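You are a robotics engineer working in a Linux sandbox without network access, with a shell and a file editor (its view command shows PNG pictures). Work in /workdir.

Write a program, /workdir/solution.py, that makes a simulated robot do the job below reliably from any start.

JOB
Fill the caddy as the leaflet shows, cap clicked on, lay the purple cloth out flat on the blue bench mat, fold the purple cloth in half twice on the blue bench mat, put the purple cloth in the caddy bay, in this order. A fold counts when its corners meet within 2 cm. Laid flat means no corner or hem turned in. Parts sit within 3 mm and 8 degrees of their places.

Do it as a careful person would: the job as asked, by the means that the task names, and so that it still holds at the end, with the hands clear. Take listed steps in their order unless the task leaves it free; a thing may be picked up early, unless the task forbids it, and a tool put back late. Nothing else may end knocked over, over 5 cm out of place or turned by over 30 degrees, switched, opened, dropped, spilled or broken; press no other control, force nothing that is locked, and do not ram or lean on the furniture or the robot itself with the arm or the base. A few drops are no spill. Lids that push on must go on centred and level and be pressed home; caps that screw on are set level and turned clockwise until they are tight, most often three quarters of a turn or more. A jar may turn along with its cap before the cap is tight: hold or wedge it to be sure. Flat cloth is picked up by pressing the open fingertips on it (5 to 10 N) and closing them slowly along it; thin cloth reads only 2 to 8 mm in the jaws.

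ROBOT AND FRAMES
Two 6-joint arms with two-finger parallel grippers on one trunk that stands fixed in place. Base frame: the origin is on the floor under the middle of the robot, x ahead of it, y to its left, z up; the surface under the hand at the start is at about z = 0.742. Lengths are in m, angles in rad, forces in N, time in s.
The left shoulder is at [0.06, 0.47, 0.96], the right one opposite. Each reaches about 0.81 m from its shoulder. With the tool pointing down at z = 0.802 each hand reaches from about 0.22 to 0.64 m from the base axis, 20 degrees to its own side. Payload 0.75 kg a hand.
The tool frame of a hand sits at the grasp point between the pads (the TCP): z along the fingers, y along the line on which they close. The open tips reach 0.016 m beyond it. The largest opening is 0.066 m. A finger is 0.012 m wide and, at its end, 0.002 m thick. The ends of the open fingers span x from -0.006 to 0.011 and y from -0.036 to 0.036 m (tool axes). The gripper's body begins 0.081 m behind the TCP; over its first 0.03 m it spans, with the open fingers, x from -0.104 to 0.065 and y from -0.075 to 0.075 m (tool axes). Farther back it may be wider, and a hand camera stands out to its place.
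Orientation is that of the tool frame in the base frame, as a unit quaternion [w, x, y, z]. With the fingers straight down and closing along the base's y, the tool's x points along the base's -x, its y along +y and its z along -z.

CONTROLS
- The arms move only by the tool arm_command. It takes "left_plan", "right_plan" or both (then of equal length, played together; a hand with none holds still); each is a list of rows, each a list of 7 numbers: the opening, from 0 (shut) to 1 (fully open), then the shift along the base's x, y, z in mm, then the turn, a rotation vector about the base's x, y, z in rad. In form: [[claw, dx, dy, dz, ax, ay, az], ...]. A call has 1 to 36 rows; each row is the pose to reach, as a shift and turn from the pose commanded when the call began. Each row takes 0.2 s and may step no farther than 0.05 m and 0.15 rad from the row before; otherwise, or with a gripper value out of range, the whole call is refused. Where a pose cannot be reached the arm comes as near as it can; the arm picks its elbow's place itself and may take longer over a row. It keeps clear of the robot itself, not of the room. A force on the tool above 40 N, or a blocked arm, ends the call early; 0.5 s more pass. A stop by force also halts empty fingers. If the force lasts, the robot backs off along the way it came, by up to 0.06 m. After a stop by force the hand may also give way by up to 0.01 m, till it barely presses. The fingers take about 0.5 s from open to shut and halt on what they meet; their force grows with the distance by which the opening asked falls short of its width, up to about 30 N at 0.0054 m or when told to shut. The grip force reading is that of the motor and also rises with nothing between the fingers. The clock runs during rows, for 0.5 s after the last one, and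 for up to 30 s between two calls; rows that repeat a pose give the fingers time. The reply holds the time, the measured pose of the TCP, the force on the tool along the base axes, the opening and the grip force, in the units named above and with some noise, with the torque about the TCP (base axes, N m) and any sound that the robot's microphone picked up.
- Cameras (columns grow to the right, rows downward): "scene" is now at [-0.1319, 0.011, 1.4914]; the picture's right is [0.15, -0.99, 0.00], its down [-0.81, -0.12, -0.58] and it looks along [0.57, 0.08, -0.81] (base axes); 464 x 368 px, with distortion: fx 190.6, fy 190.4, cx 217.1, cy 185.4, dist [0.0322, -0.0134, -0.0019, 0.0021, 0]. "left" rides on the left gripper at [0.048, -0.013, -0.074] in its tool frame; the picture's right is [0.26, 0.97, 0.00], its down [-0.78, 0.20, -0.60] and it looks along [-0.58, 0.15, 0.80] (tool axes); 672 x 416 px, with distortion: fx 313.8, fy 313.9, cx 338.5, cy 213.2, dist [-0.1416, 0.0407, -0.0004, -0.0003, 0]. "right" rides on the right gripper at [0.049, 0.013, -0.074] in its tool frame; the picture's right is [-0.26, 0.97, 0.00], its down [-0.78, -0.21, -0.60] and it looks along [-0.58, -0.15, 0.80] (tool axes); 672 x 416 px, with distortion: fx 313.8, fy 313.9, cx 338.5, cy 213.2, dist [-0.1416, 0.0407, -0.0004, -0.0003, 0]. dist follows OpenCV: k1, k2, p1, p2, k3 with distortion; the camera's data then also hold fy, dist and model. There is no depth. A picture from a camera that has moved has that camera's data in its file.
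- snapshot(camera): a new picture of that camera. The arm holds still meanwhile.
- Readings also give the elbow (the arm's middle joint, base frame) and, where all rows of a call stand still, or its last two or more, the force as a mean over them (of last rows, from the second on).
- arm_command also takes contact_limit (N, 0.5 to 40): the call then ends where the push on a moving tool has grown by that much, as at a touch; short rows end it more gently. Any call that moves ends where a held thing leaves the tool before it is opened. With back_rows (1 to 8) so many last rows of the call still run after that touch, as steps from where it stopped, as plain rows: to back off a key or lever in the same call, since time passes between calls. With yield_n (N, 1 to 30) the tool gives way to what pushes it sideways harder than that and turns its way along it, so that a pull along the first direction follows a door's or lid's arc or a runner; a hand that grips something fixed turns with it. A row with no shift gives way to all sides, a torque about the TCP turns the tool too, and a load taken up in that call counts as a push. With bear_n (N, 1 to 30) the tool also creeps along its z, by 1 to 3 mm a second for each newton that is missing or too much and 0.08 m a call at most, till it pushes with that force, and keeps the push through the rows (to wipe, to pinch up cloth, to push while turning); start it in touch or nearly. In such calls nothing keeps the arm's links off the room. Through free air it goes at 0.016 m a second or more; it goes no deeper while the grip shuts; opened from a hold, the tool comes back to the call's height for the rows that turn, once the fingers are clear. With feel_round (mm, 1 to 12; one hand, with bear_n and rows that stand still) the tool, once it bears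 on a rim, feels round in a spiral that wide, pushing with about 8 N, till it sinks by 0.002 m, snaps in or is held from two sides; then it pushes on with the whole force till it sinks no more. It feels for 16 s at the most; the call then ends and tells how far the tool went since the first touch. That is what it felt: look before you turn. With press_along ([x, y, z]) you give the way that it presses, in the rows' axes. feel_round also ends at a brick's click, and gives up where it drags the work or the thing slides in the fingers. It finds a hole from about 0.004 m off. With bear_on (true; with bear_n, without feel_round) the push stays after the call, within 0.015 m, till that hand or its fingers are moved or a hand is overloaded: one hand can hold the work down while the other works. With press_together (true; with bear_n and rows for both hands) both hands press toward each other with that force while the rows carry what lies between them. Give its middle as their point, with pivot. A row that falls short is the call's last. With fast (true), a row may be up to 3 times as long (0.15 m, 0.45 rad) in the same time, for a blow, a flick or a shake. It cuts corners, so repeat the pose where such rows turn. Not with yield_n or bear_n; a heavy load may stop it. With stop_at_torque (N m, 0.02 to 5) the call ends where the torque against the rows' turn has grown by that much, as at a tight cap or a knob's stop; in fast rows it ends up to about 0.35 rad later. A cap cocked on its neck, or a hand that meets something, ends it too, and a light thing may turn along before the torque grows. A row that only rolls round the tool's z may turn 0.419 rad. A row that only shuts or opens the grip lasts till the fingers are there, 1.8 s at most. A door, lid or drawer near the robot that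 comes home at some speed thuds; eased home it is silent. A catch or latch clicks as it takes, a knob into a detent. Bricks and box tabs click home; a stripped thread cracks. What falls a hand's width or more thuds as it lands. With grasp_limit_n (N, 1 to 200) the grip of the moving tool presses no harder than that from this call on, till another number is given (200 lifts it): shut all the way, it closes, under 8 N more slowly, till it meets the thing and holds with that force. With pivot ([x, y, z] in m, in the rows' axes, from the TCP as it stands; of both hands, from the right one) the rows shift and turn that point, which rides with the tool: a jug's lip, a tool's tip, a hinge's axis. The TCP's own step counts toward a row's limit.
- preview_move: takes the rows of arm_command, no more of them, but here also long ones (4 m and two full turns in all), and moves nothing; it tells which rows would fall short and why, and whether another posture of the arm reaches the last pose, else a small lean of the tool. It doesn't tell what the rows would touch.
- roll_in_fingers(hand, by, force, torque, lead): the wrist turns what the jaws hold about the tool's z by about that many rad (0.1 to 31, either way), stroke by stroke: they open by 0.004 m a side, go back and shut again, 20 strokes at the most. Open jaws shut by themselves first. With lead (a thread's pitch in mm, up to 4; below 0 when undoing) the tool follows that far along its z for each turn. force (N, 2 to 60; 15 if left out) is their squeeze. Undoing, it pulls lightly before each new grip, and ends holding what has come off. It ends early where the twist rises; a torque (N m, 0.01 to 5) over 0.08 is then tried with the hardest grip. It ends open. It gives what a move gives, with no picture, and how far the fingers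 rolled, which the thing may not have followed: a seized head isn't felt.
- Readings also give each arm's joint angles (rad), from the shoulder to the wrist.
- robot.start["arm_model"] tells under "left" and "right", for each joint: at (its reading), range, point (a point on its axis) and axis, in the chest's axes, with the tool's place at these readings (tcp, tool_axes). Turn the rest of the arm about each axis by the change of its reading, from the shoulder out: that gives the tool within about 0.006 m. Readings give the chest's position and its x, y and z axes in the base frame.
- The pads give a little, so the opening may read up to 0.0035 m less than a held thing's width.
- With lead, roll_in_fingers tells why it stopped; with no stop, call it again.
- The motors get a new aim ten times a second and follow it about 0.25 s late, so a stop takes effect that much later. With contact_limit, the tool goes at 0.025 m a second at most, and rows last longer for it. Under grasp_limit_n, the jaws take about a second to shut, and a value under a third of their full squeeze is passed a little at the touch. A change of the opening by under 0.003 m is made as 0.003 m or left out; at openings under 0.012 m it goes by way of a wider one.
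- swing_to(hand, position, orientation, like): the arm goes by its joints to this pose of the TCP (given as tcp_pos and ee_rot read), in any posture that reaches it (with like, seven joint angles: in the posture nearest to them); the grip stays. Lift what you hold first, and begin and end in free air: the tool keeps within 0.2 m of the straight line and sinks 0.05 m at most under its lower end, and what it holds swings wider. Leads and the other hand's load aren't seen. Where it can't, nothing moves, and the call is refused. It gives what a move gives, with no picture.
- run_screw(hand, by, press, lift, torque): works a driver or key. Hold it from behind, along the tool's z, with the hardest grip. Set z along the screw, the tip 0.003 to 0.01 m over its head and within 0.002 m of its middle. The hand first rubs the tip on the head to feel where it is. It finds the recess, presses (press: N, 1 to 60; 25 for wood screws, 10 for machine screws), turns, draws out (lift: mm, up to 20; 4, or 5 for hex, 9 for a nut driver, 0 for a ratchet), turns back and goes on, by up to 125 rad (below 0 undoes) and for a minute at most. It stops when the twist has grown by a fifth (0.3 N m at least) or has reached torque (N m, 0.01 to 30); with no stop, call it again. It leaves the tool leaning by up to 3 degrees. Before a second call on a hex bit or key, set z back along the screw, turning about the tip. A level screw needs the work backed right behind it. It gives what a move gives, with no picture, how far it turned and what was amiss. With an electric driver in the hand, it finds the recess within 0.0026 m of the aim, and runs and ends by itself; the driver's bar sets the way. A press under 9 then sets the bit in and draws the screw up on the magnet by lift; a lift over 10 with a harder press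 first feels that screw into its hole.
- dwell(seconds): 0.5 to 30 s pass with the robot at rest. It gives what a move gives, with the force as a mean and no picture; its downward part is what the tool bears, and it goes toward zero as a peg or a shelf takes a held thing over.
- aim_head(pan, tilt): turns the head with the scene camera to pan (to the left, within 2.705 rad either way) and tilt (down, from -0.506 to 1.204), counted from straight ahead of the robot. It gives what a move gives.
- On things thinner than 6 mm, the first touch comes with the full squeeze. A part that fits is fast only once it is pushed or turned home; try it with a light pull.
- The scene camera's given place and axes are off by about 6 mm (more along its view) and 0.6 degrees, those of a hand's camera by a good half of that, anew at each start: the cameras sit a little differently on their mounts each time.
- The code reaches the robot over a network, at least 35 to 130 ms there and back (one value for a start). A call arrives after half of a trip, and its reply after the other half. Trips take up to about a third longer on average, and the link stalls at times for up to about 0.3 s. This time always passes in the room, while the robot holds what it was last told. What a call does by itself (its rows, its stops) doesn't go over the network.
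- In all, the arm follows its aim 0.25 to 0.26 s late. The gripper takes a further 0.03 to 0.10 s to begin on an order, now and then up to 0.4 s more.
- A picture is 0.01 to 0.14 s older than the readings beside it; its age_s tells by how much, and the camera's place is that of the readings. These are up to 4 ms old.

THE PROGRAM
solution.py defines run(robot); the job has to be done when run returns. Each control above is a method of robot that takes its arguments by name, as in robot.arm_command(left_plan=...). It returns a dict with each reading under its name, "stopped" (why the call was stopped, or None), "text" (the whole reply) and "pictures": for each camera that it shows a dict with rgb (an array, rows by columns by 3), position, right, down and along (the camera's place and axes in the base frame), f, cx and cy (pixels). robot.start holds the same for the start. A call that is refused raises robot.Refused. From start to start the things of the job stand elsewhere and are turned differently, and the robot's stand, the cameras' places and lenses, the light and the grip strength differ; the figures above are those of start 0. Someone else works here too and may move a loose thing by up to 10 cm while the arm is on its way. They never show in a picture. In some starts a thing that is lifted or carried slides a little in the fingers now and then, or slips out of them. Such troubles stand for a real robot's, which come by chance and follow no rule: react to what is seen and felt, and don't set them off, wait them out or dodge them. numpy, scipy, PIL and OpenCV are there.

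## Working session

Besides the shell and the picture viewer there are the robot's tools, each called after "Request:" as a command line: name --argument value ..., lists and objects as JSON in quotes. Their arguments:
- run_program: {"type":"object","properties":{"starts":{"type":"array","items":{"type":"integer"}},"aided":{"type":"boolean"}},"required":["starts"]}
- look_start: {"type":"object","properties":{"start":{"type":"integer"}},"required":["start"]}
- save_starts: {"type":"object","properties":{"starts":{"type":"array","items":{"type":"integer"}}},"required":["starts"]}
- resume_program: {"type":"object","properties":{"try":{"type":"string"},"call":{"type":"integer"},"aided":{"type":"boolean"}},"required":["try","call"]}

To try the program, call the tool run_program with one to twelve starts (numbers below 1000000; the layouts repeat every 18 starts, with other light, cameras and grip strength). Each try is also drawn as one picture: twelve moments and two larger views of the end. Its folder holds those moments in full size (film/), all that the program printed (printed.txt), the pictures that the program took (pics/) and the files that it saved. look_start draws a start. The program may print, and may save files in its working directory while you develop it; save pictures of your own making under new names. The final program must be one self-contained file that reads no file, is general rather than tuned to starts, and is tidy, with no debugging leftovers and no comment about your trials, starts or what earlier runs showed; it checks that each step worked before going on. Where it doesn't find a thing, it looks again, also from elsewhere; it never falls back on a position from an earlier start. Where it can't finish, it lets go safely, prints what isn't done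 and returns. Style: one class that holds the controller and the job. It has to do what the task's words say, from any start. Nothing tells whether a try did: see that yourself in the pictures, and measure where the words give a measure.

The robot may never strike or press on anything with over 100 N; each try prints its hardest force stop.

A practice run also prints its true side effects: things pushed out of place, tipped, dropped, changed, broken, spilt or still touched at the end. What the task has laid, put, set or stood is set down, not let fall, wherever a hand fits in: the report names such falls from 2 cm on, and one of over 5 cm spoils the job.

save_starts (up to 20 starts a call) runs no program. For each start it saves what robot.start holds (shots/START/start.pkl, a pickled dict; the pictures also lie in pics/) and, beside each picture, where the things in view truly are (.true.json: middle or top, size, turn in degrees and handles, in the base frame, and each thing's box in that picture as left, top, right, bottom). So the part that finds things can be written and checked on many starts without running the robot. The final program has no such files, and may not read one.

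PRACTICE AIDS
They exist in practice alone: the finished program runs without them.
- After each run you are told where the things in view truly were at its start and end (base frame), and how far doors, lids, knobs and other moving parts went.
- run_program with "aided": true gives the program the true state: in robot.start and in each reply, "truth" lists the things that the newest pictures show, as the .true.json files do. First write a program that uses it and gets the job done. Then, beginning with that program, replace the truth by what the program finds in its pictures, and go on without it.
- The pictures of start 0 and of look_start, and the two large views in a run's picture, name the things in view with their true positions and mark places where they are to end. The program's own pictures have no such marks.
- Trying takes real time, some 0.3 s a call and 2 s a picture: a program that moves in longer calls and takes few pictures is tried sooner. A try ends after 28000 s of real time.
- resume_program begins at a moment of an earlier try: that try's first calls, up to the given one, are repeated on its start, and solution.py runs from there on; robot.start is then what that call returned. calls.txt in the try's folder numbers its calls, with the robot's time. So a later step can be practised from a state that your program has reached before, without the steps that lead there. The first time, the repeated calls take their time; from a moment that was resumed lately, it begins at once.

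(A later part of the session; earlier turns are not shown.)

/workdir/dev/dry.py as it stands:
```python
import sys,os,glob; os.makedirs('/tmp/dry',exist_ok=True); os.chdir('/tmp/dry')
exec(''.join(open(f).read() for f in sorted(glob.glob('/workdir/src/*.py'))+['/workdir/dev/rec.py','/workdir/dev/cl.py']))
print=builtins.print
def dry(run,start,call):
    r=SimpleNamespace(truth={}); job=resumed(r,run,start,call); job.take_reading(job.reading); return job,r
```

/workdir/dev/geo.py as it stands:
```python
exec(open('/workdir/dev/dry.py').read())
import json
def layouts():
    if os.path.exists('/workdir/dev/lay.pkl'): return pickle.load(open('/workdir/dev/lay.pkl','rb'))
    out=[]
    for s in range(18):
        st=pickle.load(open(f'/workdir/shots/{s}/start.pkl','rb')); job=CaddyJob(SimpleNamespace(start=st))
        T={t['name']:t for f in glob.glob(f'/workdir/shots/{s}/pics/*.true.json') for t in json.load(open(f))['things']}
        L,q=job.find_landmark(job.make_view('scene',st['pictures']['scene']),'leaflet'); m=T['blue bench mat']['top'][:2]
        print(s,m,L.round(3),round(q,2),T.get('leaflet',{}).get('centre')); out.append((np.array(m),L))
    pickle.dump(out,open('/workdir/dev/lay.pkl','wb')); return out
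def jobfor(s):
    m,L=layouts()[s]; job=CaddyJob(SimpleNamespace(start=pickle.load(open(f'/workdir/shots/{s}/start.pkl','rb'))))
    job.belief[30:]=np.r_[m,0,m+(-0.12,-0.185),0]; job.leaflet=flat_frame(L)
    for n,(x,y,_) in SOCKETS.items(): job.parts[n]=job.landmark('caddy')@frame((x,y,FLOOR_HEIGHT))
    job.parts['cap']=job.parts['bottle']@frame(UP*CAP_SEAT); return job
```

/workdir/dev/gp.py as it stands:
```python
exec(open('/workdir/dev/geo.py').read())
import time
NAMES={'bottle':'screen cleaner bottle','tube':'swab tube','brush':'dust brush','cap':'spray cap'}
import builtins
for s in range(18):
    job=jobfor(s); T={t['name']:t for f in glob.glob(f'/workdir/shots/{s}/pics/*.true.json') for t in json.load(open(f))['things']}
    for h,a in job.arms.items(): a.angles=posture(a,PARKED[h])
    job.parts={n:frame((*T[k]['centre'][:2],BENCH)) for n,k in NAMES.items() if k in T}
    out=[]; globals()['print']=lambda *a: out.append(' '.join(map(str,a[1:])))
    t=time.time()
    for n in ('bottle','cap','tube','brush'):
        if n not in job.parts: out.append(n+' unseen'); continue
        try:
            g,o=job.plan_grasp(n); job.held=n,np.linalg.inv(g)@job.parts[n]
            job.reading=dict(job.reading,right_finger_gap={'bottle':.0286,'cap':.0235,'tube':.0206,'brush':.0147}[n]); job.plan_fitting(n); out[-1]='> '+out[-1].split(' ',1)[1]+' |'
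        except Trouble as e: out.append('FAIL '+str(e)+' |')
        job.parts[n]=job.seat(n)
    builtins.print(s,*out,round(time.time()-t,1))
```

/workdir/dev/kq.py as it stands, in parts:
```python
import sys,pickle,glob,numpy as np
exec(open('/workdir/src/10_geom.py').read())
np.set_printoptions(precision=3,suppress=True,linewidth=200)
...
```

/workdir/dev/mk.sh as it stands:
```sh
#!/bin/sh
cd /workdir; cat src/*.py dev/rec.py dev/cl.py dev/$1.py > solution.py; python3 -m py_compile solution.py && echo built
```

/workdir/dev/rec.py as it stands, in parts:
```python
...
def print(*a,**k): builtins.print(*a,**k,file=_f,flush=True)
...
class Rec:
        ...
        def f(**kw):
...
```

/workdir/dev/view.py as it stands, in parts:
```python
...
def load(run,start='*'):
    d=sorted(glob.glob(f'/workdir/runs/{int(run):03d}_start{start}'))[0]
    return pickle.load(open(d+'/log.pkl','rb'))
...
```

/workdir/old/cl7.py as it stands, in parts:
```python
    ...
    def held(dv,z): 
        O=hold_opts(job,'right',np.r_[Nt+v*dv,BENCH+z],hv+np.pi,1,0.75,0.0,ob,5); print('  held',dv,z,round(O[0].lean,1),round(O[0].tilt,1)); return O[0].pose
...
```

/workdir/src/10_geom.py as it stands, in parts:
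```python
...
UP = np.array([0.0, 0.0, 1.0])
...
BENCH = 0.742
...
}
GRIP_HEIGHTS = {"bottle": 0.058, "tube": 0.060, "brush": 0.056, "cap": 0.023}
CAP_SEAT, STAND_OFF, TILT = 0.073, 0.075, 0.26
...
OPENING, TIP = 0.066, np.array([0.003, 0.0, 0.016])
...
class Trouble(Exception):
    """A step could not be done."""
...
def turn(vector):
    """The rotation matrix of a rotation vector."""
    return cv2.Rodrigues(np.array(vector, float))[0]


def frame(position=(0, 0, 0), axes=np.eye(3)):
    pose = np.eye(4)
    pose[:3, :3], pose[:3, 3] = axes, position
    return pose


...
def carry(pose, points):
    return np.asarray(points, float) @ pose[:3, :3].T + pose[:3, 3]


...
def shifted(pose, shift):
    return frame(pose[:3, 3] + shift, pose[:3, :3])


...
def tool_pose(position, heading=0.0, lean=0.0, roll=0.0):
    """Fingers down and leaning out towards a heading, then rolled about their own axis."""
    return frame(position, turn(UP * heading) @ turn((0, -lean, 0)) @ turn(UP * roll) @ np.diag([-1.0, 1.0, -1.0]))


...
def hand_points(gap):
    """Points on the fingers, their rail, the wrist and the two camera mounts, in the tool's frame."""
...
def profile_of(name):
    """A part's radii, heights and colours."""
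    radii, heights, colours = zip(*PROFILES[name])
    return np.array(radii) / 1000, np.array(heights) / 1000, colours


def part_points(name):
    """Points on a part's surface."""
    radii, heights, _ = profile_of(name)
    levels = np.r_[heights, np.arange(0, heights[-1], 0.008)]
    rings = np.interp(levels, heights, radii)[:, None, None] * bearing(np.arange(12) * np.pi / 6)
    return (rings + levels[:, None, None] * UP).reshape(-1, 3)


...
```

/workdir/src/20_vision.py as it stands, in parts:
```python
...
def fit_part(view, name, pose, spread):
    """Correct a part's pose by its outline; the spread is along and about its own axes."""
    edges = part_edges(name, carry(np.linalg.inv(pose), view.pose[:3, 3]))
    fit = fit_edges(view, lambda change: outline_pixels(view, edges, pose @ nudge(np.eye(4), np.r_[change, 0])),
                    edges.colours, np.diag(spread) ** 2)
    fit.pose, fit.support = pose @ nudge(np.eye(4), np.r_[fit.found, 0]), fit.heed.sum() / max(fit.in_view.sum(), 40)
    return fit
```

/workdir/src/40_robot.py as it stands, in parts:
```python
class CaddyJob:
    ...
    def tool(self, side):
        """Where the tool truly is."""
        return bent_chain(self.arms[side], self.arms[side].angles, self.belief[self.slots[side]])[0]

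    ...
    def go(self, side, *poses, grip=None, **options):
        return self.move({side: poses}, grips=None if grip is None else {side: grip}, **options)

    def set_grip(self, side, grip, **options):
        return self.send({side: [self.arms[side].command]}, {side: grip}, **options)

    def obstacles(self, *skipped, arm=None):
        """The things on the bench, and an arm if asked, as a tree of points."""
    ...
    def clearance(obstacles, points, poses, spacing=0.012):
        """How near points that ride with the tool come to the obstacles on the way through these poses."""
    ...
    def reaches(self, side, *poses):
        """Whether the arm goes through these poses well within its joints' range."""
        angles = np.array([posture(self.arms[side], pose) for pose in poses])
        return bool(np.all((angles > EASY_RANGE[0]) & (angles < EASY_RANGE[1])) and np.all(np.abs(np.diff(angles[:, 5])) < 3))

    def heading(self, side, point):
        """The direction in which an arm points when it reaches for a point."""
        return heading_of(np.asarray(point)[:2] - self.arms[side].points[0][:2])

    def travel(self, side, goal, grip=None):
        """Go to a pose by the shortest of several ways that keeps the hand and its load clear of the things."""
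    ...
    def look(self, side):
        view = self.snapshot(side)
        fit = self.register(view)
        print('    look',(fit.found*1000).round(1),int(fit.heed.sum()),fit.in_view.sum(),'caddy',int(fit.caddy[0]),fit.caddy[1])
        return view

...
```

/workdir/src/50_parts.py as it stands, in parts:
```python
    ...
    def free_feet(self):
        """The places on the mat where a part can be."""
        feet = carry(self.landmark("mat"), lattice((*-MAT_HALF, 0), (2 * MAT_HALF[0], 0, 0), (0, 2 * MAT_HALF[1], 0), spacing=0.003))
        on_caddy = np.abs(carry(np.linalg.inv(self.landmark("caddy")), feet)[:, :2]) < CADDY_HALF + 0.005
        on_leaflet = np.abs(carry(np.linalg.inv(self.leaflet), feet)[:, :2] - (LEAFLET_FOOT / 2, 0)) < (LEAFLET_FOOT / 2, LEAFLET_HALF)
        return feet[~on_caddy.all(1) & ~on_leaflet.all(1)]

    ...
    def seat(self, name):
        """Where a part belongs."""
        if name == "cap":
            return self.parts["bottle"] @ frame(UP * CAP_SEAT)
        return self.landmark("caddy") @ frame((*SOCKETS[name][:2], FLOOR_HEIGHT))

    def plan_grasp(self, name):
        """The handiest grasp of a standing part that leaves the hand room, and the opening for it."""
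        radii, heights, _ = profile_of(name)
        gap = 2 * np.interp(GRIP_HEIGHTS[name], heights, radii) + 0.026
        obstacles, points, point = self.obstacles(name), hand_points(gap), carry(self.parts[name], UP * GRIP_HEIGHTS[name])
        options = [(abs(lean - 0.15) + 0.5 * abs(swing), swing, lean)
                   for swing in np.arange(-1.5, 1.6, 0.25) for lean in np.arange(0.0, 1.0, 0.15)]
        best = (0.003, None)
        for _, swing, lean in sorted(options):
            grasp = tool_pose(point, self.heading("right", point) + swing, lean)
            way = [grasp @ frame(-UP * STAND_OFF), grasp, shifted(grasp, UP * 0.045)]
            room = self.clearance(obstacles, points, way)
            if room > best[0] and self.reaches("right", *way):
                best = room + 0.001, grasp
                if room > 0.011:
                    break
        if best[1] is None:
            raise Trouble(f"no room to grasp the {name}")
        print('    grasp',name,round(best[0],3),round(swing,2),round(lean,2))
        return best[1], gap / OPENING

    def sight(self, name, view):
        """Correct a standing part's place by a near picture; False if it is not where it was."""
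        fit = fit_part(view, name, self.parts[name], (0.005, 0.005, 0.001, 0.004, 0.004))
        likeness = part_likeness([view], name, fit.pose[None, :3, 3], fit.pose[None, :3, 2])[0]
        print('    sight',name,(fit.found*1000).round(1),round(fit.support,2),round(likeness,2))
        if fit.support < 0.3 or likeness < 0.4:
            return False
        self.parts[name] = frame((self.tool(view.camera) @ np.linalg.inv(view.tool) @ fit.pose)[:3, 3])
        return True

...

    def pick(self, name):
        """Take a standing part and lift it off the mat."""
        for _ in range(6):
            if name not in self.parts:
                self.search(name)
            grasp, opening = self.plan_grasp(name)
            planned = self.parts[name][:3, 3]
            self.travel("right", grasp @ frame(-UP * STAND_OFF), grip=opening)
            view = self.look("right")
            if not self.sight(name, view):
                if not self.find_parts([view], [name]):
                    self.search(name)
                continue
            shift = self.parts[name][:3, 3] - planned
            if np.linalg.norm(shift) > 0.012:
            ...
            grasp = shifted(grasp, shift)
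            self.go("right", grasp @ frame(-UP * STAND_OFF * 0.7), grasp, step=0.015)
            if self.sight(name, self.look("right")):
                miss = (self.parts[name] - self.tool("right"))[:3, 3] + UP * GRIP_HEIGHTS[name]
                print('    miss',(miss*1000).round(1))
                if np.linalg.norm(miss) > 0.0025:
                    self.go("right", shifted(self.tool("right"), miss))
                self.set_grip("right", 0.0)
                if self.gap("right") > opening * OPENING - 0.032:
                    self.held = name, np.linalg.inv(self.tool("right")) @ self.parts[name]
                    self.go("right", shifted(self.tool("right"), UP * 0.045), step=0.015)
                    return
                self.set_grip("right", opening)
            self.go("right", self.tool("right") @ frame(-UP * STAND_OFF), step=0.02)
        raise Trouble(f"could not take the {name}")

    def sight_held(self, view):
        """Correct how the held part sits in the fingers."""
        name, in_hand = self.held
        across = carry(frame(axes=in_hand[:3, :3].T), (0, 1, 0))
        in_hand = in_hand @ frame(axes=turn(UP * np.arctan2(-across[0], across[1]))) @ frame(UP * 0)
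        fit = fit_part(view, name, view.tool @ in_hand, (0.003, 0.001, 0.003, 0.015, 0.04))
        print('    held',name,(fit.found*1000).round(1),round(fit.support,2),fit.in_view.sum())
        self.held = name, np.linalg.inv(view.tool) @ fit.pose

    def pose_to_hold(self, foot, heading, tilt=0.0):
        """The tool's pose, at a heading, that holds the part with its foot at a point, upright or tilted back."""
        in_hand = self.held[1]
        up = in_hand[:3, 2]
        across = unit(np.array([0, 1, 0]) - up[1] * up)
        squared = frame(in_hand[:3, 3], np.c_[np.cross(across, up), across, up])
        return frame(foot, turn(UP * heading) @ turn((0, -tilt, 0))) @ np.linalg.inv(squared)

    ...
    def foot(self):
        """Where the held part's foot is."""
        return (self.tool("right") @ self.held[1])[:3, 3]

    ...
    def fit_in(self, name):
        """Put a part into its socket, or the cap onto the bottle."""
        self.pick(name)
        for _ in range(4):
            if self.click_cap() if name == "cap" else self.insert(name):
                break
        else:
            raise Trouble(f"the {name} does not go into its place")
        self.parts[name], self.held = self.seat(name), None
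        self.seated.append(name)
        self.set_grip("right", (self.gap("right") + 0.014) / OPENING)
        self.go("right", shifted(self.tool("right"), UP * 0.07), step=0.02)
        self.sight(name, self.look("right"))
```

```bash
cd /workdir; cat > dev/gp2.py <<'E'
exec(open('/workdir/dev/geo.py').read())
NAMES={'bottle':'screen cleaner bottle','tube':'swab tube','brush':'dust brush','cap':'spray cap'}
for s,n in ((7,'cap'),(10,'cap'),(16,'cap'),(16,'tube')):
    job=jobfor(s); T={t['name']:t for f in glob.glob(f'/workdir/shots/{s}/pics/*.true.json') for t in json.load(open(f))['things']}
    job.parts={n:frame((*T[k]['centre'][:2],BENCH)) for n,k in NAMES.items() if k in T}
    print(s,n,{k:v[:2,3].round(3).tolist() for k,v in job.parts.items()},job.belief[33:35],job.leaflet[:2,3].round(3))
    job.parts['bottle']=job.seat('bottle')
    if n=='tube': job.parts['cap']=job.seat('cap')
    radii,heights,_=profile_of(n)
    for extra,hh in ((0.026,0),(0.016,0.002 if n=='cap' else 0.016)):
        gap=2*np.interp(GRIP_HEIGHTS[n],heights,radii)+extra
        ob,pts,pt=job.obstacles(n),hand_points(gap),carry(job.parts[n],UP*(GRIP_HEIGHTS[n]+hh)); R=[]
        for sw in np.arange(-3,3.01,0.15):
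            for lean in np.arange(-0.9,1.3,0.1):
                g=tool_pose(pt,job.heading('right',pt)+sw,lean)
                for kind,d in (('ax',-g[:3,2]),('up',UP)):
                    way=[shifted(g,d*0.075),g,shifted(g,UP*0.045)]
                    if job.reaches('right',*way): R.append((round(job.clearance(ob,pts,way),3),round(sw,2),round(lean,1),kind))
        R.sort(reverse=True); print('  ',extra,len(R),[tuple(map(str,x)) for x in R[:3]],[tuple(map(str,x)) for x in R if abs(x[2])<0.65][:2])
E
python3 dev/gp2.py | tr -d "'"
```

```text
7 cap {bottle: [0.524, -0.116], tube: [0.557, -0.457], brush: [0.55, -0.333], cap: [0.564, -0.403]} [ 0.335 -0.335] [ 0.597 -0.069]
   0.026 1206 [(0.013, -2.25, -0.0, up), (0.013, -2.25, -0.0, ax), (0.01, 2.25, -0.1, up)] [(0.013, -2.25, -0.0, up), (0.013, -2.25, -0.0, ax)]
   0.016 1214 [(0.013, -2.25, -0.0, up), (0.013, -2.25, -0.0, ax), (0.01, 2.25, -0.1, up)] [(0.013, -2.25, -0.0, up), (0.013, -2.25, -0.0, ax)]
10 cap {bottle: [0.729, -0.419], tube: [0.598, -0.125], brush: [0.611, -0.304], cap: [0.692, -0.316]} [ 0.435 -0.335] [ 0.706 -0.069]
   0.026 242 [(0.007, 0.75, 1.1, up), (0.007, 0.75, 1.1, ax), (0.006, 0.75, 1.0, up)] [(0.004, 0.15, 0.4, up), (0.003, 0.15, 0.4, ax)]
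   0.016 252 [(0.009, 0.75, 1.1, up), (0.009, 0.75, 1.1, ax), (0.009, 0.75, 1.0, up)] [(0.003, 0.75, 0.6, up), (0.003, 0.75, 0.6, ax)]
16 cap {bottle: [0.549, -0.109], tube: [0.661, -0.3], brush: [0.616, -0.318], cap: [0.627, -0.242]} [ 0.435 -0.285] [0.65  0.059]
   0.026 480 [(0.011, 2.1, -0.3, up), (0.011, 2.1, -0.3, ax), (0.006, 2.1, -0.4, up)] [(0.011, 2.1, -0.3, up), (0.011, 2.1, -0.3, ax)]
   0.016 482 [(0.011, 2.1, -0.3, up), (0.011, 2.1, -0.3, ax), (0.007, 2.1, -0.4, up)] [(0.011, 2.1, -0.3, up), (0.011, 2.1, -0.3, ax)]
16 tube {bottle: [0.549, -0.109], tube: [0.661, -0.3], brush: [0.616, -0.318], cap: [0.627, -0.242]} [ 0.435 -0.285] [0.65  0.059]
   0.026 404 [(0.012, -2.85, -0.3, up), (0.012, -2.85, -0.3, ax), (0.011, 0.45, 0.3, up)] [(0.012, -2.85, -0.3, up), (0.012, -2.85, -0.3, ax)]
   0.016 408 [(0.023, 0.15, 0.3, up), (0.023, 0.15, 0.3, ax), (0.021, -0.0, 0.3, up)] [(0.023, 0.15, 0.3, up), (0.023, 0.15, 0.3, ax)]
```

```bash
cd /workdir; python3 - <<'E'
p='src/50_parts.py'; s=open(p).read()
a=s.index('    def plan_grasp'); b=s.index('    def sight(self')
s=s[:a]+'''    def plan_grasp(self, name, *ignored):
        """The handiest grasp of a standing part: the room that it leaves the hand, its pose and its opening."""
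        radii, heights, _ = profile_of(name)
        gap = 2 * np.interp(GRIP_HEIGHTS[name], heights, radii) + 0.024
        obstacles, points = self.obstacles(name, *ignored), hand_points(gap)
        point = carry(self.parts[name], UP * GRIP_HEIGHTS[name])
        options = [(abs(lean - 0.15) + 0.5 * abs(swing), swing, lean)
                   for swing in np.arange(-1.4, 1.5, 0.2) for lean in np.arange(-0.15, 0.8, 0.15)]
        best = (-1.0, None, gap / OPENING)
        for _, swing, lean in sorted(options):
            grasp = tool_pose(point, self.heading("right", point) + swing, lean)
            way = [grasp @ frame(-UP * STAND_OFF), grasp, shifted(grasp, UP * 0.045)]
            room = self.clearance(obstacles, points, way) if self.reaches("right", *way) else -1.0
            if room > best[0] + 0.001:
                best = room, grasp, best[2]
                chosen = round(swing,2), round(lean,2)
            if room > 0.012:
                break
        print('    grasp',name,round(best[0],3),*(chosen if best[1] is not None else ()))
        return best

    def make_room(self, name):
        """Stand the part that is most in the way of another somewhere else."""
        others = [part for part in self.parts if part != name and part not in self.seated]
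        rooms = [self.plan_grasp(name, part)[0] for part in others]
        if max(rooms, default=0) < 0.008:
            return
        blocker = others[int(np.argmax(rooms))]
        self.pick(blocker, crowded=True)
        feet = self.free_feet()[::23]
        standing = [carry(pose, part_points(part)) for part, pose in self.parts.items() if part != blocker]
        room = np.minimum(cKDTree(np.vstack(standing)).query(feet)[0], self.obstacles(blocker).query(feet)[0] + 0.05)
        stretch = np.abs(np.linalg.norm((feet - self.arms["right"].points[0])[:, :2], axis=1) - 0.45)
        spot = feet[np.argmax(np.minimum(room, 0.13) - 0.5 * np.maximum(stretch, 0.1) - 0.05 * np.linalg.norm(feet - self.foot(), axis=1))]
        heading = self.heading("right", spot)
        self.travel("right", self.pose_to_hold(spot + UP * 0.03, heading))
        self.sight_held(self.look("right"))
        self.go("right", *(self.pose_to_hold(spot + UP * height, heading) for height in (0.006, -0.002)), step=0.005, free=False)
        self.let_go(frame((*self.foot()[:2], BENCH)))

    def let_go(self, pose):
        """Leave the held part at a pose and draw the hand up."""
        self.parts[self.held[0]], self.held = pose, None
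        self.set_grip("right", (self.gap("right") + 0.016) / OPENING)
        self.go("right", shifted(self.tool("right"), UP * 0.07), step=0.02)

'''+s[b:]
s=s.replace('''    def pick(self, name):''','''    def pick(self, name, crowded=False):''')
s=s.replace('''            grasp, opening = self.plan_grasp(name)
''','''            room, grasp, opening = self.plan_grasp(name)
            if room < 0.008 and not crowded:
                self.make_room(name)
                room, grasp, opening = self.plan_grasp(name)
            if room < 0.003:
                raise Trouble(f"no room to grasp the {name}")
''')
s=s.replace("opening * OPENING - 0.032","opening * OPENING - 0.03")
s=s.replace('''        self.parts[name], self.held = self.seat(name), None
        self.seated.append(name)
        self.set_grip("right", (self.gap("right") + 0.014) / OPENING)
        self.go("right", shifted(self.tool("right"), UP * 0.07), step=0.02)
''','''        self.let_go(self.seat(name))
        self.seated.append(name)
''')
open(p,'w').write(s)
E
sh dev/mk.sh e5
```

```text
built
```

Request:
run_program --starts '[10,16,7,13,3,6]' --aided true

```text
start 10: the program ran to its end; ended at 189 s after 116 calls; force stops 0; side effects: none; picture: runs/089_start10/film.png
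truly, at the start (base frame, m): screen cleaner bottle middle [0.729, -0.419, 0.791], turned 32.0 degrees; swab tube middle [0.598, -0.125, 0.784], turned -118.0 degrees; dust brush middle [0.611, -0.304, 0.793], turned -71.0 degrees; spray cap middle [0.692, -0.316, 0.756], turned -29.0 degrees; purple cloth middle [0.5, 0.331, 0.756], its own corners [[0.507, 0.408, 0.743], [0.459, 0.349, 0.741], [0.482, 0.203, 0.741], [0.602, 0.377, 0.741]], 28% lying open; blue bench mat top [0.555, -0.15, 0.742], turned -90.0 degrees; caddy bay top [0.401, -0.335, 0.746], turned -90.0 degrees; cleaning caddy middle [0.435, -0.335, 0.757], turned -90.0 degrees
truly, at the end (base frame, m): screen cleaner bottle middle [0.53, -0.275, 0.795], turned 21.0 degrees; swab tube middle [0.532, -0.334, 0.788], turned -121.0 degrees; dust brush middle [0.532, -0.395, 0.797], turned -73.0 degrees; spray cap middle [0.53, -0.275, 0.834], turned -23.0 degrees; purple cloth middle [0.5, 0.331, 0.756], its own corners [[0.507, 0.408, 0.743], [0.459, 0.349, 0.741], [0.482, 0.203, 0.741], [0.602, 0.377, 0.741]], 28% lying open; blue bench mat top [0.555, -0.15, 0.742], turned -90.0 degrees; caddy bay top [0.397, -0.335, 0.746], turned -90.0 degrees; cleaning caddy middle [0.431, -0.335, 0.757], turned -90.0 degrees; red scrap tray middle [0.48, 0.57, 0.754], turned -90.0 degrees; slim battery middle [0.63, -0.665, 0.756], turned -90.0 degrees; back cover middle [0.485, -0.755, 0.748], turned -95.0 degrees; grey bumper middle [0.413, 0.795, 0.771], turned -90.0 degrees

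start 16: the program ran to its end; ended at 60 s after 34 calls; force stops 0; side effects: none; picture: runs/089_start16/film.png
truly, at the start (base frame, m): screen cleaner bottle middle [0.549, -0.109, 0.791], turned -117.0 degrees; swab tube middle [0.661, -0.3, 0.784], turned -77.0 degrees; dust brush middle [0.616, -0.318, 0.793], turned -96.0 degrees; spray cap middle [0.627, -0.242, 0.756], turned -105.0 degrees; purple cloth middle [0.49, 0.391, 0.756], its own corners [[0.51, 0.469, 0.746], [0.453, 0.399, 0.741], [0.454, 0.267, 0.747], [0.608, 0.421, 0.741]], 28% lying open; blue bench mat top [0.555, -0.1, 0.742], turned -90.0 degrees; caddy bay top [0.401, -0.285, 0.746], turned -90.0 degrees; back cover middle [0.485, -0.705, 0.748], turned -95.0 degrees; phone frame middle [0.485, -0.805, 0.745], turned -86.0 degrees; main board middle [0.63, -0.705, 0.756], turned -90.0 degrees; leaflet middle [0.744, 0.037, 0.875], turned -103.0 degrees; charging board middle [0.63, -0.795, 0.756], turned -90.0 degrees; board rest middle [0.63, -0.705, 0.747], turned -90.0 degrees; slim battery middle [0.63, -0.615, 0.756], turned -90.0 degrees
truly, at the end (base frame, m): screen cleaner bottle middle [0.535, -0.225, 0.795], turned -126.0 degrees; swab tube middle [0.661, -0.3, 0.784], turned -77.0 degrees; dust brush middle [0.616, -0.318, 0.793], turned -96.0 degrees; spray cap middle [0.627, -0.242, 0.756], turned -105.0 degrees; purple cloth middle [0.49, 0.391, 0.756], its own corners [[0.51, 0.469, 0.746], [0.453, 0.399, 0.741], [0.454, 0.267, 0.747], [0.608, 0.421, 0.741]], 28% lying open; blue bench mat top [0.555, -0.1, 0.742], turned -90.0 degrees; caddy bay top [0.4, -0.286, 0.746], turned -90.0 degrees; cleaning caddy middle [0.434, -0.286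, 0.757], turned -90.0 degrees; leaflet middle [0.744, 0.037, 0.875], turned -103.0 degrees; red scrap tray middle [0.48, 0.62, 0.754], turned -90.0 degrees; slim battery middle [0.63, -0.615, 0.756], turned -90.0 degrees
<run_path>.Trouble: no room to grasp the cap

start 7: the program ran to its end; ended at 182 s after 112 calls; force stops 0; side effects: none; picture: runs/089_start7/film.png
truly, at the start (base frame, m): screen cleaner bottle middle [0.524, -0.116, 0.791], turned -113.0 degrees; swab tube middle [0.557, -0.457, 0.784], turned -145.0 degrees; dust brush middle [0.55, -0.333, 0.793], turned -67.0 degrees; spray cap middle [0.564, -0.403, 0.756], turned 70.0 degrees; purple cloth middle [0.367, 0.273, 0.756], its own corners [[0.397, 0.337, 0.743], [0.324, 0.292, 0.741], [0.297, 0.167, 0.747], [0.485, 0.293, 0.741]], 29% lying open; blue bench mat top [0.455, -0.15, 0.742], turned -90.0 degrees; caddy bay top [0.301, -0.335, 0.746], turned -90.0 degrees; cleaning caddy middle [0.335, -0.335, 0.757], turned -90.0 degrees; leaflet middle [0.688, -0.062, 0.875], turned -93.0 degrees; slim battery middle [0.53, -0.665, 0.756], turned -90.0 degrees
truly, at the end (base frame, m): screen cleaner bottle middle [0.431, -0.276, 0.795], turned -124.0 degrees; swab tube middle [0.43, -0.336, 0.788], turned -102.0 degrees; dust brush middle [0.43, -0.396, 0.797], turned -84.0 degrees; spray cap middle [0.431, -0.276, 0.834], turned 43.0 degrees; purple cloth middle [0.367, 0.273, 0.756], its own corners [[0.397, 0.337, 0.743], [0.324, 0.292, 0.741], [0.297, 0.167, 0.747], [0.485, 0.293, 0.741]], 29% lying open; blue bench mat top [0.455, -0.15, 0.742], turned -90.0 degrees; caddy bay top [0.296, -0.335, 0.746], turned -91.0 degrees; cleaning caddy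 middle [0.33, -0.336, 0.757], turned -91.0 degrees; red scrap tray middle [0.38, 0.57, 0.754], turned -90.0 degrees; slim battery middle [0.53, -0.665, 0.756], turned -90.0 degrees; back cover middle [0.385, -0.755, 0.748], turned -95.0 degrees; grey bumper middle [0.314, 0.795, 0.771], turned -90.0 degrees; phone bezel middle [0.38, 0.795, 0.77], turned -90.0 degrees; cracked display middle [0.38, 0.795, 0.768], turned -90.0 degrees; rugged phone body middle [0.38, 0.795, 0.763], turned -90.0 degrees

start 13: the program ran to its end; ended at 177 s after 115 calls; force stops 0; side effects: cc cap is still touched; picture: runs/089_start13/film.png
truly, at the start (base frame, m): screen cleaner bottle middle [0.531, -0.405, 0.791], turned -111.0 degrees; swab tube middle [0.381, -0.279, 0.784], turned 59.0 degrees; dust brush middle [0.522, -0.5, 0.793], turned -109.0 degrees; purple cloth middle [0.331, 0.155, 0.757], its own corners [[0.37, 0.212, 0.742], [0.291, 0.171, 0.741], [0.262, 0.057, 0.749], [0.446, 0.16, 0.741]], 26% lying open; blue bench mat top [0.455, -0.25, 0.742], turned -90.0 degrees; caddy bay top [0.301, -0.435, 0.746], turned -90.0 degrees; back cover middle [0.385, -0.855, 0.748], turned -95.0 degrees; leaflet middle [0.637, -0.143, 0.875], turned -96.0 degrees; phone frame middle [0.385, -0.955, 0.745], turned -86.0 degrees; slim battery middle [0.53, -0.765, 0.756], turned -90.0 degrees; main board middle [0.53, -0.855, 0.756], turned -90.0 degrees; board rest middle [0.53, -0.855, 0.747], turned -90.0 degrees
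truly, at the end (base frame, m): screen cleaner bottle middle [0.37, -0.349, 0.761], turned -80.0 degrees; swab tube middle [0.381, -0.279, 0.784], turned 59.0 degrees; dust brush middle [0.522, -0.5, 0.793], turned -109.0 degrees; spray cap middle [0.376, -0.381, 0.818], turned -116.0 degrees; purple cloth middle [0.331, 0.155, 0.757], its own corners [[0.37, 0.212, 0.742], [0.291, 0.171, 0.741], [0.262, 0.057, 0.749], [0.446, 0.16, 0.741]], 26% lying open; blue bench mat top [0.455, -0.25, 0.742], turned -90.0 degrees; caddy bay top [0.337, -0.422, 0.746], turned -91.0 degrees; cleaning caddy middle [0.371, -0.423, 0.757], turned -91.0 degrees; red scrap tray middle [0.38, 0.47, 0.754], turned -90.0 degrees; leaflet middle [0.637, -0.143, 0.875], turned -96.0 degrees; slim battery middle [0.53, -0.765, 0.756], turned -90.0 degrees
<run_path>.Trouble: the cap does not go into its place

start 3: the program ran to its end; ended at 150 s after 101 calls; force stops 0; side effects: none; picture: runs/089_start3/film.png
truly, at the start (base frame, m): screen cleaner bottle middle [0.497, -0.221, 0.791], turned -124.0 degrees; swab tube middle [0.463, -0.109, 0.784], turned 174.0 degrees; dust brush middle [0.633, -0.418, 0.793], turned -111.0 degrees; spray cap middle [0.602, -0.463, 0.756], turned 102.0 degrees; purple cloth middle [0.394, 0.218, 0.756], its own corners [[0.4, 0.283, 0.741], [0.35, 0.211, 0.741], [0.391, 0.088, 0.75], [0.49, 0.283, 0.741]], 27% lying open; blue bench mat top [0.505, -0.2, 0.742], turned -90.0 degrees; caddy bay top [0.351, -0.385, 0.746], turned -90.0 degrees; cleaning caddy middle [0.385, -0.385, 0.757], turned -90.0 degrees
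truly, at the end (base frame, m): screen cleaner bottle middle [0.482, -0.326, 0.795], turned -136.0 degrees; swab tube middle [0.481, -0.386, 0.788], turned 172.0 degrees; dust brush middle [0.481, -0.446, 0.797], turned -101.0 degrees; spray cap middle [0.482, -0.326, 0.834], turned 119.0 degrees; purple cloth middle [0.394, 0.218, 0.756], its own corners [[0.4, 0.283, 0.741], [0.35, 0.211, 0.741], [0.391, 0.088, 0.75], [0.49, 0.283, 0.741]], 27% lying open; blue bench mat top [0.505, -0.2, 0.742], turned -90.0 degrees; caddy bay top [0.347, -0.386, 0.746], turned -90.0 degrees; cleaning caddy middle [0.381, -0.386, 0.757], turned -90.0 degrees; red scrap tray middle [0.43, 0.52, 0.754], turned -90.0 degrees; grey bumper middle [0.364, 0.745, 0.771], turned -90.0 degrees; slim battery middle [0.58, -0.715, 0.756], turned -90.0 degrees; back cover middle [0.435, -0.805, 0.748], turned -95.0 degrees; phone bezel middle [0.43, 0.745, 0.77], turned -90.0 degrees; cracked display middle [0.43, 0.745, 0.768], turned -90.0 degrees; rugged phone body middle [0.43, 0.745, 0.763], turned -90.0 degrees; orange bumper middle [0.496, 0.745, 0.771], turned -90.0 degrees

start 6: the program ran to its end; ended at 68 s after 42 calls; force stops 0; side effects: none; picture: runs/089_start6/film.png
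truly, at the start (base frame, m): screen cleaner bottle middle [0.472, -0.297, 0.791], turned 28.0 degrees; swab tube middle [0.611, -0.378, 0.784], turned 118.0 degrees; dust brush middle [0.638, -0.473, 0.793], turned -91.0 degrees; spray cap middle [0.565, -0.447, 0.756], turned -152.0 degrees; purple cloth middle [0.426, 0.267, 0.757], its own corners [[0.435, 0.346, 0.747], [0.392, 0.273, 0.741], [0.416, 0.135, 0.741], [0.525, 0.319, 0.741]], 27% lying open; blue bench mat top [0.455, -0.25, 0.742], turned -90.0 degrees; caddy bay top [0.301, -0.435, 0.746], turned -90.0 degrees; cleaning caddy middle [0.335, -0.435, 0.757], turned -90.0 degrees; leaflet middle [0.649, -0.087, 0.875], turned -100.0 degrees
truly, at the end (base frame, m): screen cleaner bottle middle [0.472, -0.297, 0.791], turned 28.0 degrees; swab tube middle [0.611, -0.378, 0.784], turned 118.0 degrees; dust brush middle [0.638, -0.473, 0.793], turned -91.0 degrees; spray cap middle [0.565, -0.447, 0.756], turned -152.0 degrees; purple cloth middle [0.426, 0.267, 0.757], its own corners [[0.435, 0.346, 0.747], [0.392, 0.273, 0.741], [0.416, 0.135, 0.741], [0.525, 0.319, 0.741]], 27% lying open; blue bench mat top [0.455, -0.25, 0.742], turned -90.0 degrees; caddy bay top [0.301, -0.435, 0.746], turned -90.0 degrees; cleaning caddy middle [0.335, -0.435, 0.757], turned -90.0 degrees; leaflet middle [0.649, -0.087, 0.875], turned -100.0 degrees; red scrap tray middle [0.38, 0.47, 0.754], turned -90.0 degrees; grey bumper middle [0.314, 0.695, 0.771], turned -90.0 degrees; phone bezel middle [0.38, 0.695, 0.77], turned -90.0 degrees; cracked display middle [0.38, 0.695, 0.768], turned -90.0 degrees; rugged phone body middle [0.38, 0.695, 0.763], turned -90.0 degrees; orange bumper middle [0.446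, 0.695, 0.771], turned -90.0 degrees
<run_path>.Trouble: could not take the bottle
```

```bash
cd /workdir; echo 6; grep -v '^  #' runs/089_start6/log.txt | grep -v 'File\|^    [a-z_]*\.\|raise' | cut -c1-130 | head -24; echo 13;  grep -v '^  #' runs/089_start13/log.txt | grep -v 'File\|look' | cut -c1-150 | head -44; echo 16; grep 'grasp\|find' runs/089_start16/log.txt | head -14
```

```text
6
CAL right [603, 297, 592, 599, 600] 605
    find bottle 0.76 [ 0.4819 -0.301   0.742 ]
    find tube 0.84 [ 0.6217 -0.3861  0.742 ]
    find brush 0.71 [ 0.6477 -0.4822  0.742 ]
    find cap 0.93 [ 0.5762 -0.4546  0.742 ]
TRUE start caddy [0.335, -0.435] -90.0 bel [ 341. -441.   -7.] bottle [37, 78, 49] t0 tube [176, 57, 42] t0 brush [203, 22, 51] t0
ACT bottle
    grasp bottle 0.018 -0.0 0.15
    look [ 0.5 -1.1  1.3  0.2 -1.3 -0.6 -0.7 -0.2  0.5 -0.6 -0.3  0.3] 50 69 caddy 42 60
    sight bottle [-3.7 -2.5  0.1 -0.3 -0.5] 0.43 0.57
    look [ 0.5 -0.4  0.7  0.4  1.7  0.4 -0.4 -0.   0.2 -0.3 -0.1  0.1] 26 42 caddy 23 39
    sight bottle [ 0.2 -0.6  0.5 -0.5  1.6] 0.29 0.63
    grasp bottle 0.015 -0.0 0.15
    look [ 0.1 -0.3  0.1 -0.1  0.5  0.7 -0.1 -0.   0.1 -0.1 -0.   0. ] 57 73 caddy 48 63
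    sight bottle [ 0.2 -0.7  0.3  0.3  0.3] 0.44 0.58
    look [ 0.2 -0.4  0.5  0.2  1.5  0.5 -0.2  0.   0.1 -0.2 -0.   0. ] 26 42 caddy 25 40
    sight bottle [-0.2 -0.2  0.6 -0.   0.4] 0.28 0.63
    grasp bottle 0.016 -0.0 0.15
    look [ 0.1  0.1  0.   0.4  0.6 -0.4 -0.   0.  -0.  -0.  -0.   0. ] 56 71 caddy 47 61
    sight bottle [-0.2 -0.3  0.3 -0.9  0.2] 0.45 0.58
    look [ 0.5 -0.4  0.2  0.6  1.7  0.6 -0.1  0.   0.1 -0.1 -0.   0. ] 23 44 caddy 20 41
    sight bottle [0.1 0.3 0.  0.7 1.4] 0.3 0.6
    grasp bottle 0.015 -0.0 0.15
    look [ 0.1  0.   0.2  0.6  0.1 -0.9  0.  -0.  -0.   0.  -0.   0. ] 51 70 caddy 42 60
13
CAL right [713, 709, 707, 707, 706] 712
    find bottle 0.87 [ 0.5352 -0.4039  0.742 ]
    find tube 0.76 [ 0.3823 -0.2787  0.742 ]
    find brush 0.86 [ 0.5236 -0.4998  0.742 ]
    find cap 0.81 [ 0.5956 -0.5565  0.742 ]
TRUE start caddy [0.335, -0.435] -90.0 bel [ 335. -435.    4.] bottle [96, -30, 49] t0 tube [-54, 156, 42] t0 brush [87, -5, 51] t0 cap [158, -184, 14
ACT bottle
    grasp bottle 0.023 -0.0 0.15
    sight bottle [-5.1 -0.6 -0.3 -0.7 -0.2] 0.44 0.62
    sight bottle [ 0.4 -0.1  0.2 -1.3  0.2] 0.34 0.66
    miss [ 1.9  0.5 -1.8]
    fitting bottle 0.016 0.0
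    held bottle [ -0.1  -0.8  -0.4 -24.7 -30.4] 0.13 151
    held bottle [ 0.7 -0.6 -0.7 -6.  -4.7] 0.14 148
    off [2.4 0.3 4.1]
    off [3.1 0.4 3.6]
    off [2.2 0.2 3.1]
    dip [ 3.8  1.2 -3. ]
    step [ 1.8  0.1 -0.7]
    step [-3.7 -1.  -5.3]
    step [-6.2 -1.6 -6.4]
    held bottle [  6.9   0.9  -1.5 -18.    3.9] 0.06 154
    down [-1.9 -5.8 -9.5]
    held bottle [ 2.3 -0.2  0.4  1.7  1.8] 0.04 162
    miss [-6.6  7.   8.8]
    fitting bottle 0.018 0.0
    held bottle [  0.8  -0.7  -0.7   6.7 -47. ] 0.06 151
    held bottle [  0.8   1.4  -0.2 -30.7   2.9] 0.05 151
    off [ 0.9  1.1 -0.2]
    dip [ 2.7  1.3 -1.8]
    step [2.3 0.4 4.2]
    step [0.  0.7 1.1]
    step [-1.8 -1.3 -1.2]
    held bottle [ 0.4 -1.1 -0.4 24.  -1. ] 0.05 152
    down [ 1.3 -1.8 -2.6]
    held bottle [ 0.1 -0.2  0.1 -1.1 -2.2] 0.06 153
    miss [0.2 2.1 2.5]
    sight bottle [ 4.  -4.3 -0.1 -0.6 -0.3] 0.07 0.26
TRUE bottle caddy [0.37, -0.423] -91.0 bel [ 329. -422.  -12.] bottle [-77, -2, 28] t112 tube [-92, 144, 42] t0 brush [53, -14, 51] t0 cap [125, -192,
ACT cap
    grasp cap 0.018 0.2 0.15
    sight cap [-3.5 -1.6 -0.3 -0.1 -0.3] 0.8 0.77
    sight cap [ 0.1  0.2 -0.1 -0.4 -0.3] 0.62 0.64
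    miss [ 3.1 -1.8  1.8]
16
    find bottle 0.79 [ 0.5538 -0.1029  0.742 ]
    find tube 0.74 [ 0.6662 -0.2906  0.742 ]
    find brush 0.86 [ 0.6215 -0.312   0.742 ]
    find cap 0.91 [ 0.6328 -0.237   0.742 ]
    grasp bottle 0.03 -0.0 0.3
    grasp cap 0.001 -0.0 0.3
    grasp cap 0.003 0.4 0.3
    grasp cap 0.003 -0.0 0.45
    grasp cap 0.001 -0.0 0.3
    raise Trouble(f"no room to grasp the {name}")
<run_path>.Trouble: no room to grasp the cap
```

```bash
cd /workdir; grep -n "ACT bottle" -A22 runs/089_start13/log.txt | grep '#' | cut -c1-150; python3 - <<'E'
import pickle,numpy as np
log=pickle.load(open('/workdir/runs/089_start13/log.pkl','rb'))
for k,(n,kw,r) in enumerate(log[:32]):
    t=[t for t in r.get('truth') or [] if 'bottle' in t['name']]
    if t and k>11 and 'right_tcp_pos' in r: print(k,t[0]['centre'],t[0]['tilt'],((np.array(t[0]['centre'])-r['right_tcp_pos'])*1000).round(),r['right_finger_gap'],end=' | ')
E
```

```text
21-  #13 t=34.2 arm_command r n=10 p=[0.5211, -0.4043, 0.8727] F=[-4.3, -1.1, 1.3] gap=0.055 gf=0.0  w=11.5 
22-  #14 snapshot {'camera': 'right'}
25-  #15 t=37.0 arm_command r n=8 p=[0.529, -0.4062, 0.8024] F=[-3.9, 0.5, 1.3] gap=0.055 gf=0.0  w=2.0 
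26-  #16 snapshot {'camera': 'right'}
30-  #17 t=38.6 arm_command r n=3 p=[0.5319, -0.406, 0.8] F=[-2.7, 0.2, 1.0] gap=0.055 gf=0.0  w=1.3 
31-  #18 t=39.6 arm_command r n=1 p=[0.5327, -0.4063, 0.7999] F=[-2.3, -0.1, 0.4] gap=0.0286 gf=26.9  w=0.9 
32-  #19 t=41.5 arm_command r n=6 p=[0.5327, -0.4068, 0.8443] F=[-0.1, 0.4, -1.4] gap=0.0286 gf=26.5  w=2.8 
34-  #20 t=44.2 arm_command r n=10 p=[0.4259, -0.3793, 0.8685] F=[2.5, 0.5, -1.1] gap=0.0286 gf=26.3  w=2.8 
35-  #21 snapshot {'camera': 'right'}
38-  #22 t=46.3 arm_command r n=5 p=[0.4235, -0.3784, 0.8441] F=[-1.8, -0.4, -1.1] gap=0.0286 gf=27.5  w=2.2 
39-  #23 snapshot {'camera': 'right'}
13 [0.531, -0.405, 0.791] 0 [ 10.  -1. -82.] 0.055 | 15 [0.531, -0.405, 0.791] 0 [  2.   1. -11.] 0.055 | 17 [0.531, -0.405, 0.791] 0 [-1.  1. -9.] 0.055 | 18 [0.531, -0.406, 0.791] 0 [-2.  0. -9.] 0.0286 | 19 [0.532, -0.407, 0.819] 1 [ -1.  -0. -25.] 0.0286 | 20 [0.431, -0.377, 0.843] 16 [  5.   2. -26.] 0.0286 | 22 [0.428, -0.376, 0.819] 13 [  5.   2. -25.] 0.0286 | 24 [0.432, -0.377, 0.816] 14 [  4.   3. -26.] 0.0286 | 25 [0.432, -0.377, 0.816] 14 [  4.   3. -25.] 0.0286 | 26 [0.432, -0.377, 0.815] 15 [  5.   3. -26.] 0.0286 | 27 [0.431, -0.377, 0.815] 16 [  5.   3. -25.] 0.0286 | 28 [0.434, -0.376, 0.806] 28 [  7.   4. -23.] 0.0288 | 29 [0.431, -0.377, 0.806] 32 [  8.   5. -23.] 0.0286 | 30 [0.429, -0.378, 0.8] 45 [  9.   4. -20.] 0.0288 | 31 [0.441, -0.375, 0.795] 58 [  8.   3. -17.] 0.0288 | 
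```

```bash
cd /workdir; python3 - <<'E'
p='src/50_parts.py'; s=open(p).read()
s=s.replace("for swing in np.arange(-1.4, 1.5, 0.2) for lean in np.arange(-0.15, 0.8, 0.15)]","for swing in np.arange(-2.4, 2.5, 0.15) for lean in np.arange(-0.3, 0.8, 0.15)]")
s=s.replace('''        rooms = [self.plan_grasp(name, part)[0] for part in others]
        if max(rooms, default=0) < 0.008:
            return
        blocker = others[int(np.argmax(rooms))]
''','''        blocker = max(others, key=lambda part: self.plan_grasp(name, part)[0]
                      - 0.02 * np.linalg.norm((self.parts[part] - self.parts[name])[:2, 3]))
''')
s=s.replace('''            if room < 0.008 and not crowded:
                self.make_room(name)
                room, grasp, opening = self.plan_grasp(name)
''','''            if room < 0.008 and not crowded and self.plan_grasp(name, *set(self.parts) - set(self.seated))[0] > room + 0.004:
                self.make_room(name)
                continue
''')
s=s.replace("        for _ in range(6):\n            if name not in self.parts:","        for _ in range(8):\n            if name not in self.parts:")
s=s.replace("fit.support < 0.3 or likeness < 0.4","fit.support < 0.18 or likeness < 0.38")
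a=s.index('    def sight_held'); b=s.index('    def pose_to_hold')
s=s[:a]+'''    def sight_held(self, view):
        """Find how the held part sits in the fingers; it may have slid along itself or swung between the pads."""
        name, in_hand = self.held
        across = in_hand[1, :3]
        in_hand = in_hand @ frame(axes=turn(UP * np.arctan2(-across[0], across[1])))
        for swings in ((0,), (0, -0.15, 0.15, -0.3, 0.3, -0.5, 0.5)):
            fits = [fit_part(view, name, view.tool @ frame(axes=turn((0, swing, 0))) @ in_hand @ frame(UP * slide),
                             (0.003, 0.001, 0.003, 0.015, 0.04))
                    for swing in swings for slide in (0, 0.007, -0.007, -0.014, -0.021, -0.028)]
            fit = max(fits, key=lambda other: other.heed.sum() * (1.1 if other is fits[0] else 1))
            if fit.support > 0.22:
                break
        print('    held',name,((np.linalg.inv(view.tool @ in_hand)@fit.pose)[:3,3]*1000).round(1),round(fit.support,2),fit.in_view.sum(),[int(f.heed.sum()) for f in fits[:6]],len(fits))
        self.held = name, np.linalg.inv(view.tool) @ fit.pose

'''+s[b:]
open(p,'w').write(s)
p='src/10_geom.py'; s=open(p).read()
s=s.replace('{"bottle": 0.058, "tube": 0.060, "brush": 0.056, "cap": 0.023}','{"bottle": 0.050, "tube": 0.055, "brush": 0.050, "cap": 0.021}')
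open(p,'w').write(s)
E
sed -i 's/g,o=job.plan_grasp(n);/rm,g,o=job.plan_grasp(n);/' dev/gp.py; python3 dev/gp.py | sed 's/bottle/B/;s/brush/R/;s/tube/T/;s/0\.0\([0-9][0-9]\) /\1 /g'; python3 dev/pv.py 089_start13 21,23
```

```text
0 B 0.03 -0.0 0.45 > 08 1.5 | cap 15 -0.9 0.45 > 31 0.0 | T 16 -0.0 0.15 > 14 0.5 | R 0.03 -0.0 0.15 > 09 1.5 | 0.6
1 B 23 -0.0 0.15 > 09 1.5 | cap 16 -0.0 0.15 > 31 0.0 | T 0.03 -0.0 0.15 > 14 0.5 | R 22 -0.0 0.15 > 09 1.5 | 0.3
2 B 17 -2.25 -0.3 > 0.01 1.5 | cap 14 0.15 0.15 > 31 0.0 | T 0.02 -0.0 0.15 > 14 0.5 | R 0.03 -0.0 0.15 > 09 1.5 | 0.8
3 B 0.03 -0.0 0.15 > 0.01 1.5 | cap 13 0.15 0.15 > 31 0.0 | T 0.03 -0.0 0.15 > 14 0.5 | R 15 -0.0 0.15 > 09 1.5 | 0.4
4 B 28 -0.0 0.15 > 09 1.5 | cap 15 -0.0 0.3 > 31 0.0 | T 0.03 -0.0 0.15 > 14 0.5 | R 0.03 -0.0 0.15 > 09 1.5 | 0.6
5 B 14 -0.75 0.15 > 09 1.5 | cap 16 -0.0 0.15 > 31 0.0 | T 18 -0.0 0.15 > 14 0.75 | R 26 -0.0 0.3 > 09 1.5 | 0.8
6 B 15 0.15 0.15 > 09 1.5 | cap 13 -0.0 0.15 > 31 0.0 | T 14 -0.0 0.15 > 14 0.75 | R 0.03 -0.0 0.15 > 0.01 1.5 | 0.5
7 B 0.03 -0.0 0.15 > 09 1.5 | cap 13 -2.25 0.0 > 31 0.0 | T 0.03 -0.0 0.15 > 14 0.5 | R 0.03 -0.0 0.15 > 09 1.5 | 2.6
8 B 0.03 -0.0 0.15 > 0.01 1.5 | cap 13 0.15 0.15 > 31 0.0 | T 23 -0.0 0.15 > 14 0.5 | R 0.03 -0.0 0.15 > 0.01 1.5 | 0.3
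9 B 0.03 -0.0 0.15 > 09 1.5 | cap 16 -0.0 0.15 > 31 0.0 | T 0.03 -0.0 0.15 > 14 0.5 | R 15 1.2 0.15 > 09 1.5 | 0.8
10 B 0.03 -0.0 0.45 > 08 1.5 | cap 02 -0.45 0.6 > 31 0.0 | T 0.03 -0.0 0.3 > 14 0.25 | R 13 -0.0 0.15 > 09 1.5 | 0.9
11 B 14 0.75 0.45 > 08 1.5 | cap 16 -0.0 0.15 > 31 0.0 | T 16 0.6 0.3 > 13 0.25 | R 0.03 -0.0 0.15 > 09 1.5 | 0.8
12 B 22 -0.0 0.15 > 0.01 1.5 | cap 16 -0.0 0.15 > 31 0.0 | T 23 -0.0 0.15 > 14 0.25 | R 13 -0.0 0.15 > 09 1.5 | 0.3
13 B 17 -0.0 0.15 > 09 1.5 | cap unseen T 0.03 -0.0 0.15 > 14 0.5 | R 0.03 -0.0 0.15 > 0.01 1.5 | 0.4
14 B 0.03 -0.0 0.15 > 09 1.5 | cap 16 -0.0 0.15 > 31 0.0 | T 0.03 -0.0 0.15 > 14 0.5 | R 0.03 -0.0 0.15 > 09 1.5 | 0.4
15 B 0.03 -0.0 0.15 > 09 1.5 | cap 13 -0.15 0.45 > 31 0.0 | T 0.03 -0.0 0.15 > 14 0.5 | R 27 -0.0 0.15 > 09 1.5 | 0.7
16 B 0.03 -0.0 0.15 > 09 1.5 | cap 09 2.1 -0.3 > 31 -1.0 | T 09 -0.0 0.6 > 13 0.5 | R 24 -0.0 0.15 > 09 1.5 | 2.1
17 B 0.03 -0.0 0.3 > 09 1.5 | cap 14 0.6 0.3 > 31 0.0 | T 0.03 -0.0 0.15 > 14 0.5 | R 29 -0.0 0.15 > 09 1.5 | 0.8
    held bottle [  0.3  -1.5 -16.5] 0.27 163 [19, 9, 27, 44, 44, 19] 6
    held bottle [ -0.3  -0.3 -16.1] 0.27 158 [20, 15, 23, 40, 42, 15] 6
```

```bash
cd /workdir; grep -l "left the tool\|leaves the tool\|left the" runs/*/log.txt | wc -l; grep -h "left the" runs/08[0-7]*/log.txt | cut -c1-260 | head -5; grep -c "left the" runs/*/log.txt | grep -v ':0' | sed 's/runs\///;s/\/log.txt//;s/_start/s/' | tr '\n' ' '
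```

```text
43
  #8 t=277.6 arm_command l n=11 p=[0.368, 0.1172, 0.7621] F=[-0.6, 1.2, 4.2] gap=0.0102 gf=9.9 r n=11 p=[0.3539, -0.1455, 0.761] F=[-0.3, 0.9, 2.1] gap=0.0036 gf=0.0 {'bear_n': 6, 'press_along': [0, 0, -1]} w=15.9 stopped in row 9 (right hand): the held thing 
  #62 t=404.2 arm_command l n=4 p=[0.3705, 0.0379, 0.7625] F=[-0.2, 2.0, 0.5] gap=0.0361 gf=0.2 {'bear_n': 7, 'press_along': [0, 0, -1]} w=4.6 stopped in row 4 (left hand): the held thing left the tool; the commanded pose is now the measured one
  #80 t=429.3 arm_command l n=4 p=[0.3361, -0.0105, 0.7629] F=[2.3, -2.4, 2.0] gap=0.0299 gf=0.0 {'bear_n': 7, 'press_along': [0, 0, -1]} w=5.4 stopped in row 4 (left hand): the held thing left the tool; the commanded pose is now the measured one
  #131 t=330.6 arm_command r n=4 p=[0.4088, -0.162, 0.7605] F=[-1.6, -0.7, -0.2] gap=0.0197 gf=0.0 {'bear_n': 7, 'press_along': [0, 0, -1]} w=3.4 stopped in row 3 (right hand): the held thing left the tool; the commanded pose is now the measured one
  #117 t=307.3 arm_command l n=4 p=[0.506, 0.062, 0.7662] F=[-4.5, 2.5, 1.7] gap=0.0 gf=25.7 {'bear_n': 7, 'press_along': [0, 0, -1]} w=4.9 stopped in row 4 (left hand): the held thing left the tool; the commanded pose is now the measured one
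009s2:1 014s11:1 020s17:1 020s2:1 024s1:3 037s1:1 039s1:2 047s1:1 055s1:1 063s1:1 064s1:3 064s10:6 064s17:1 064s2:3 065s23:2 065s35:2 066s37:1 066s38:4 066s41:1 066s47:6 067s56:3 067s65:3 071s55:5 073s1:6 073s11:3 073s17:6 073s19:4 073s2:4 073s5:7 074s1:1 075s1:3 075s11:1 075s17:2 075s2:1 075s5:2 079s1:2 079s11:3 079s5:6 084s1:1 086s1:2 087s19:1 087s23:3 087s35:2 
```

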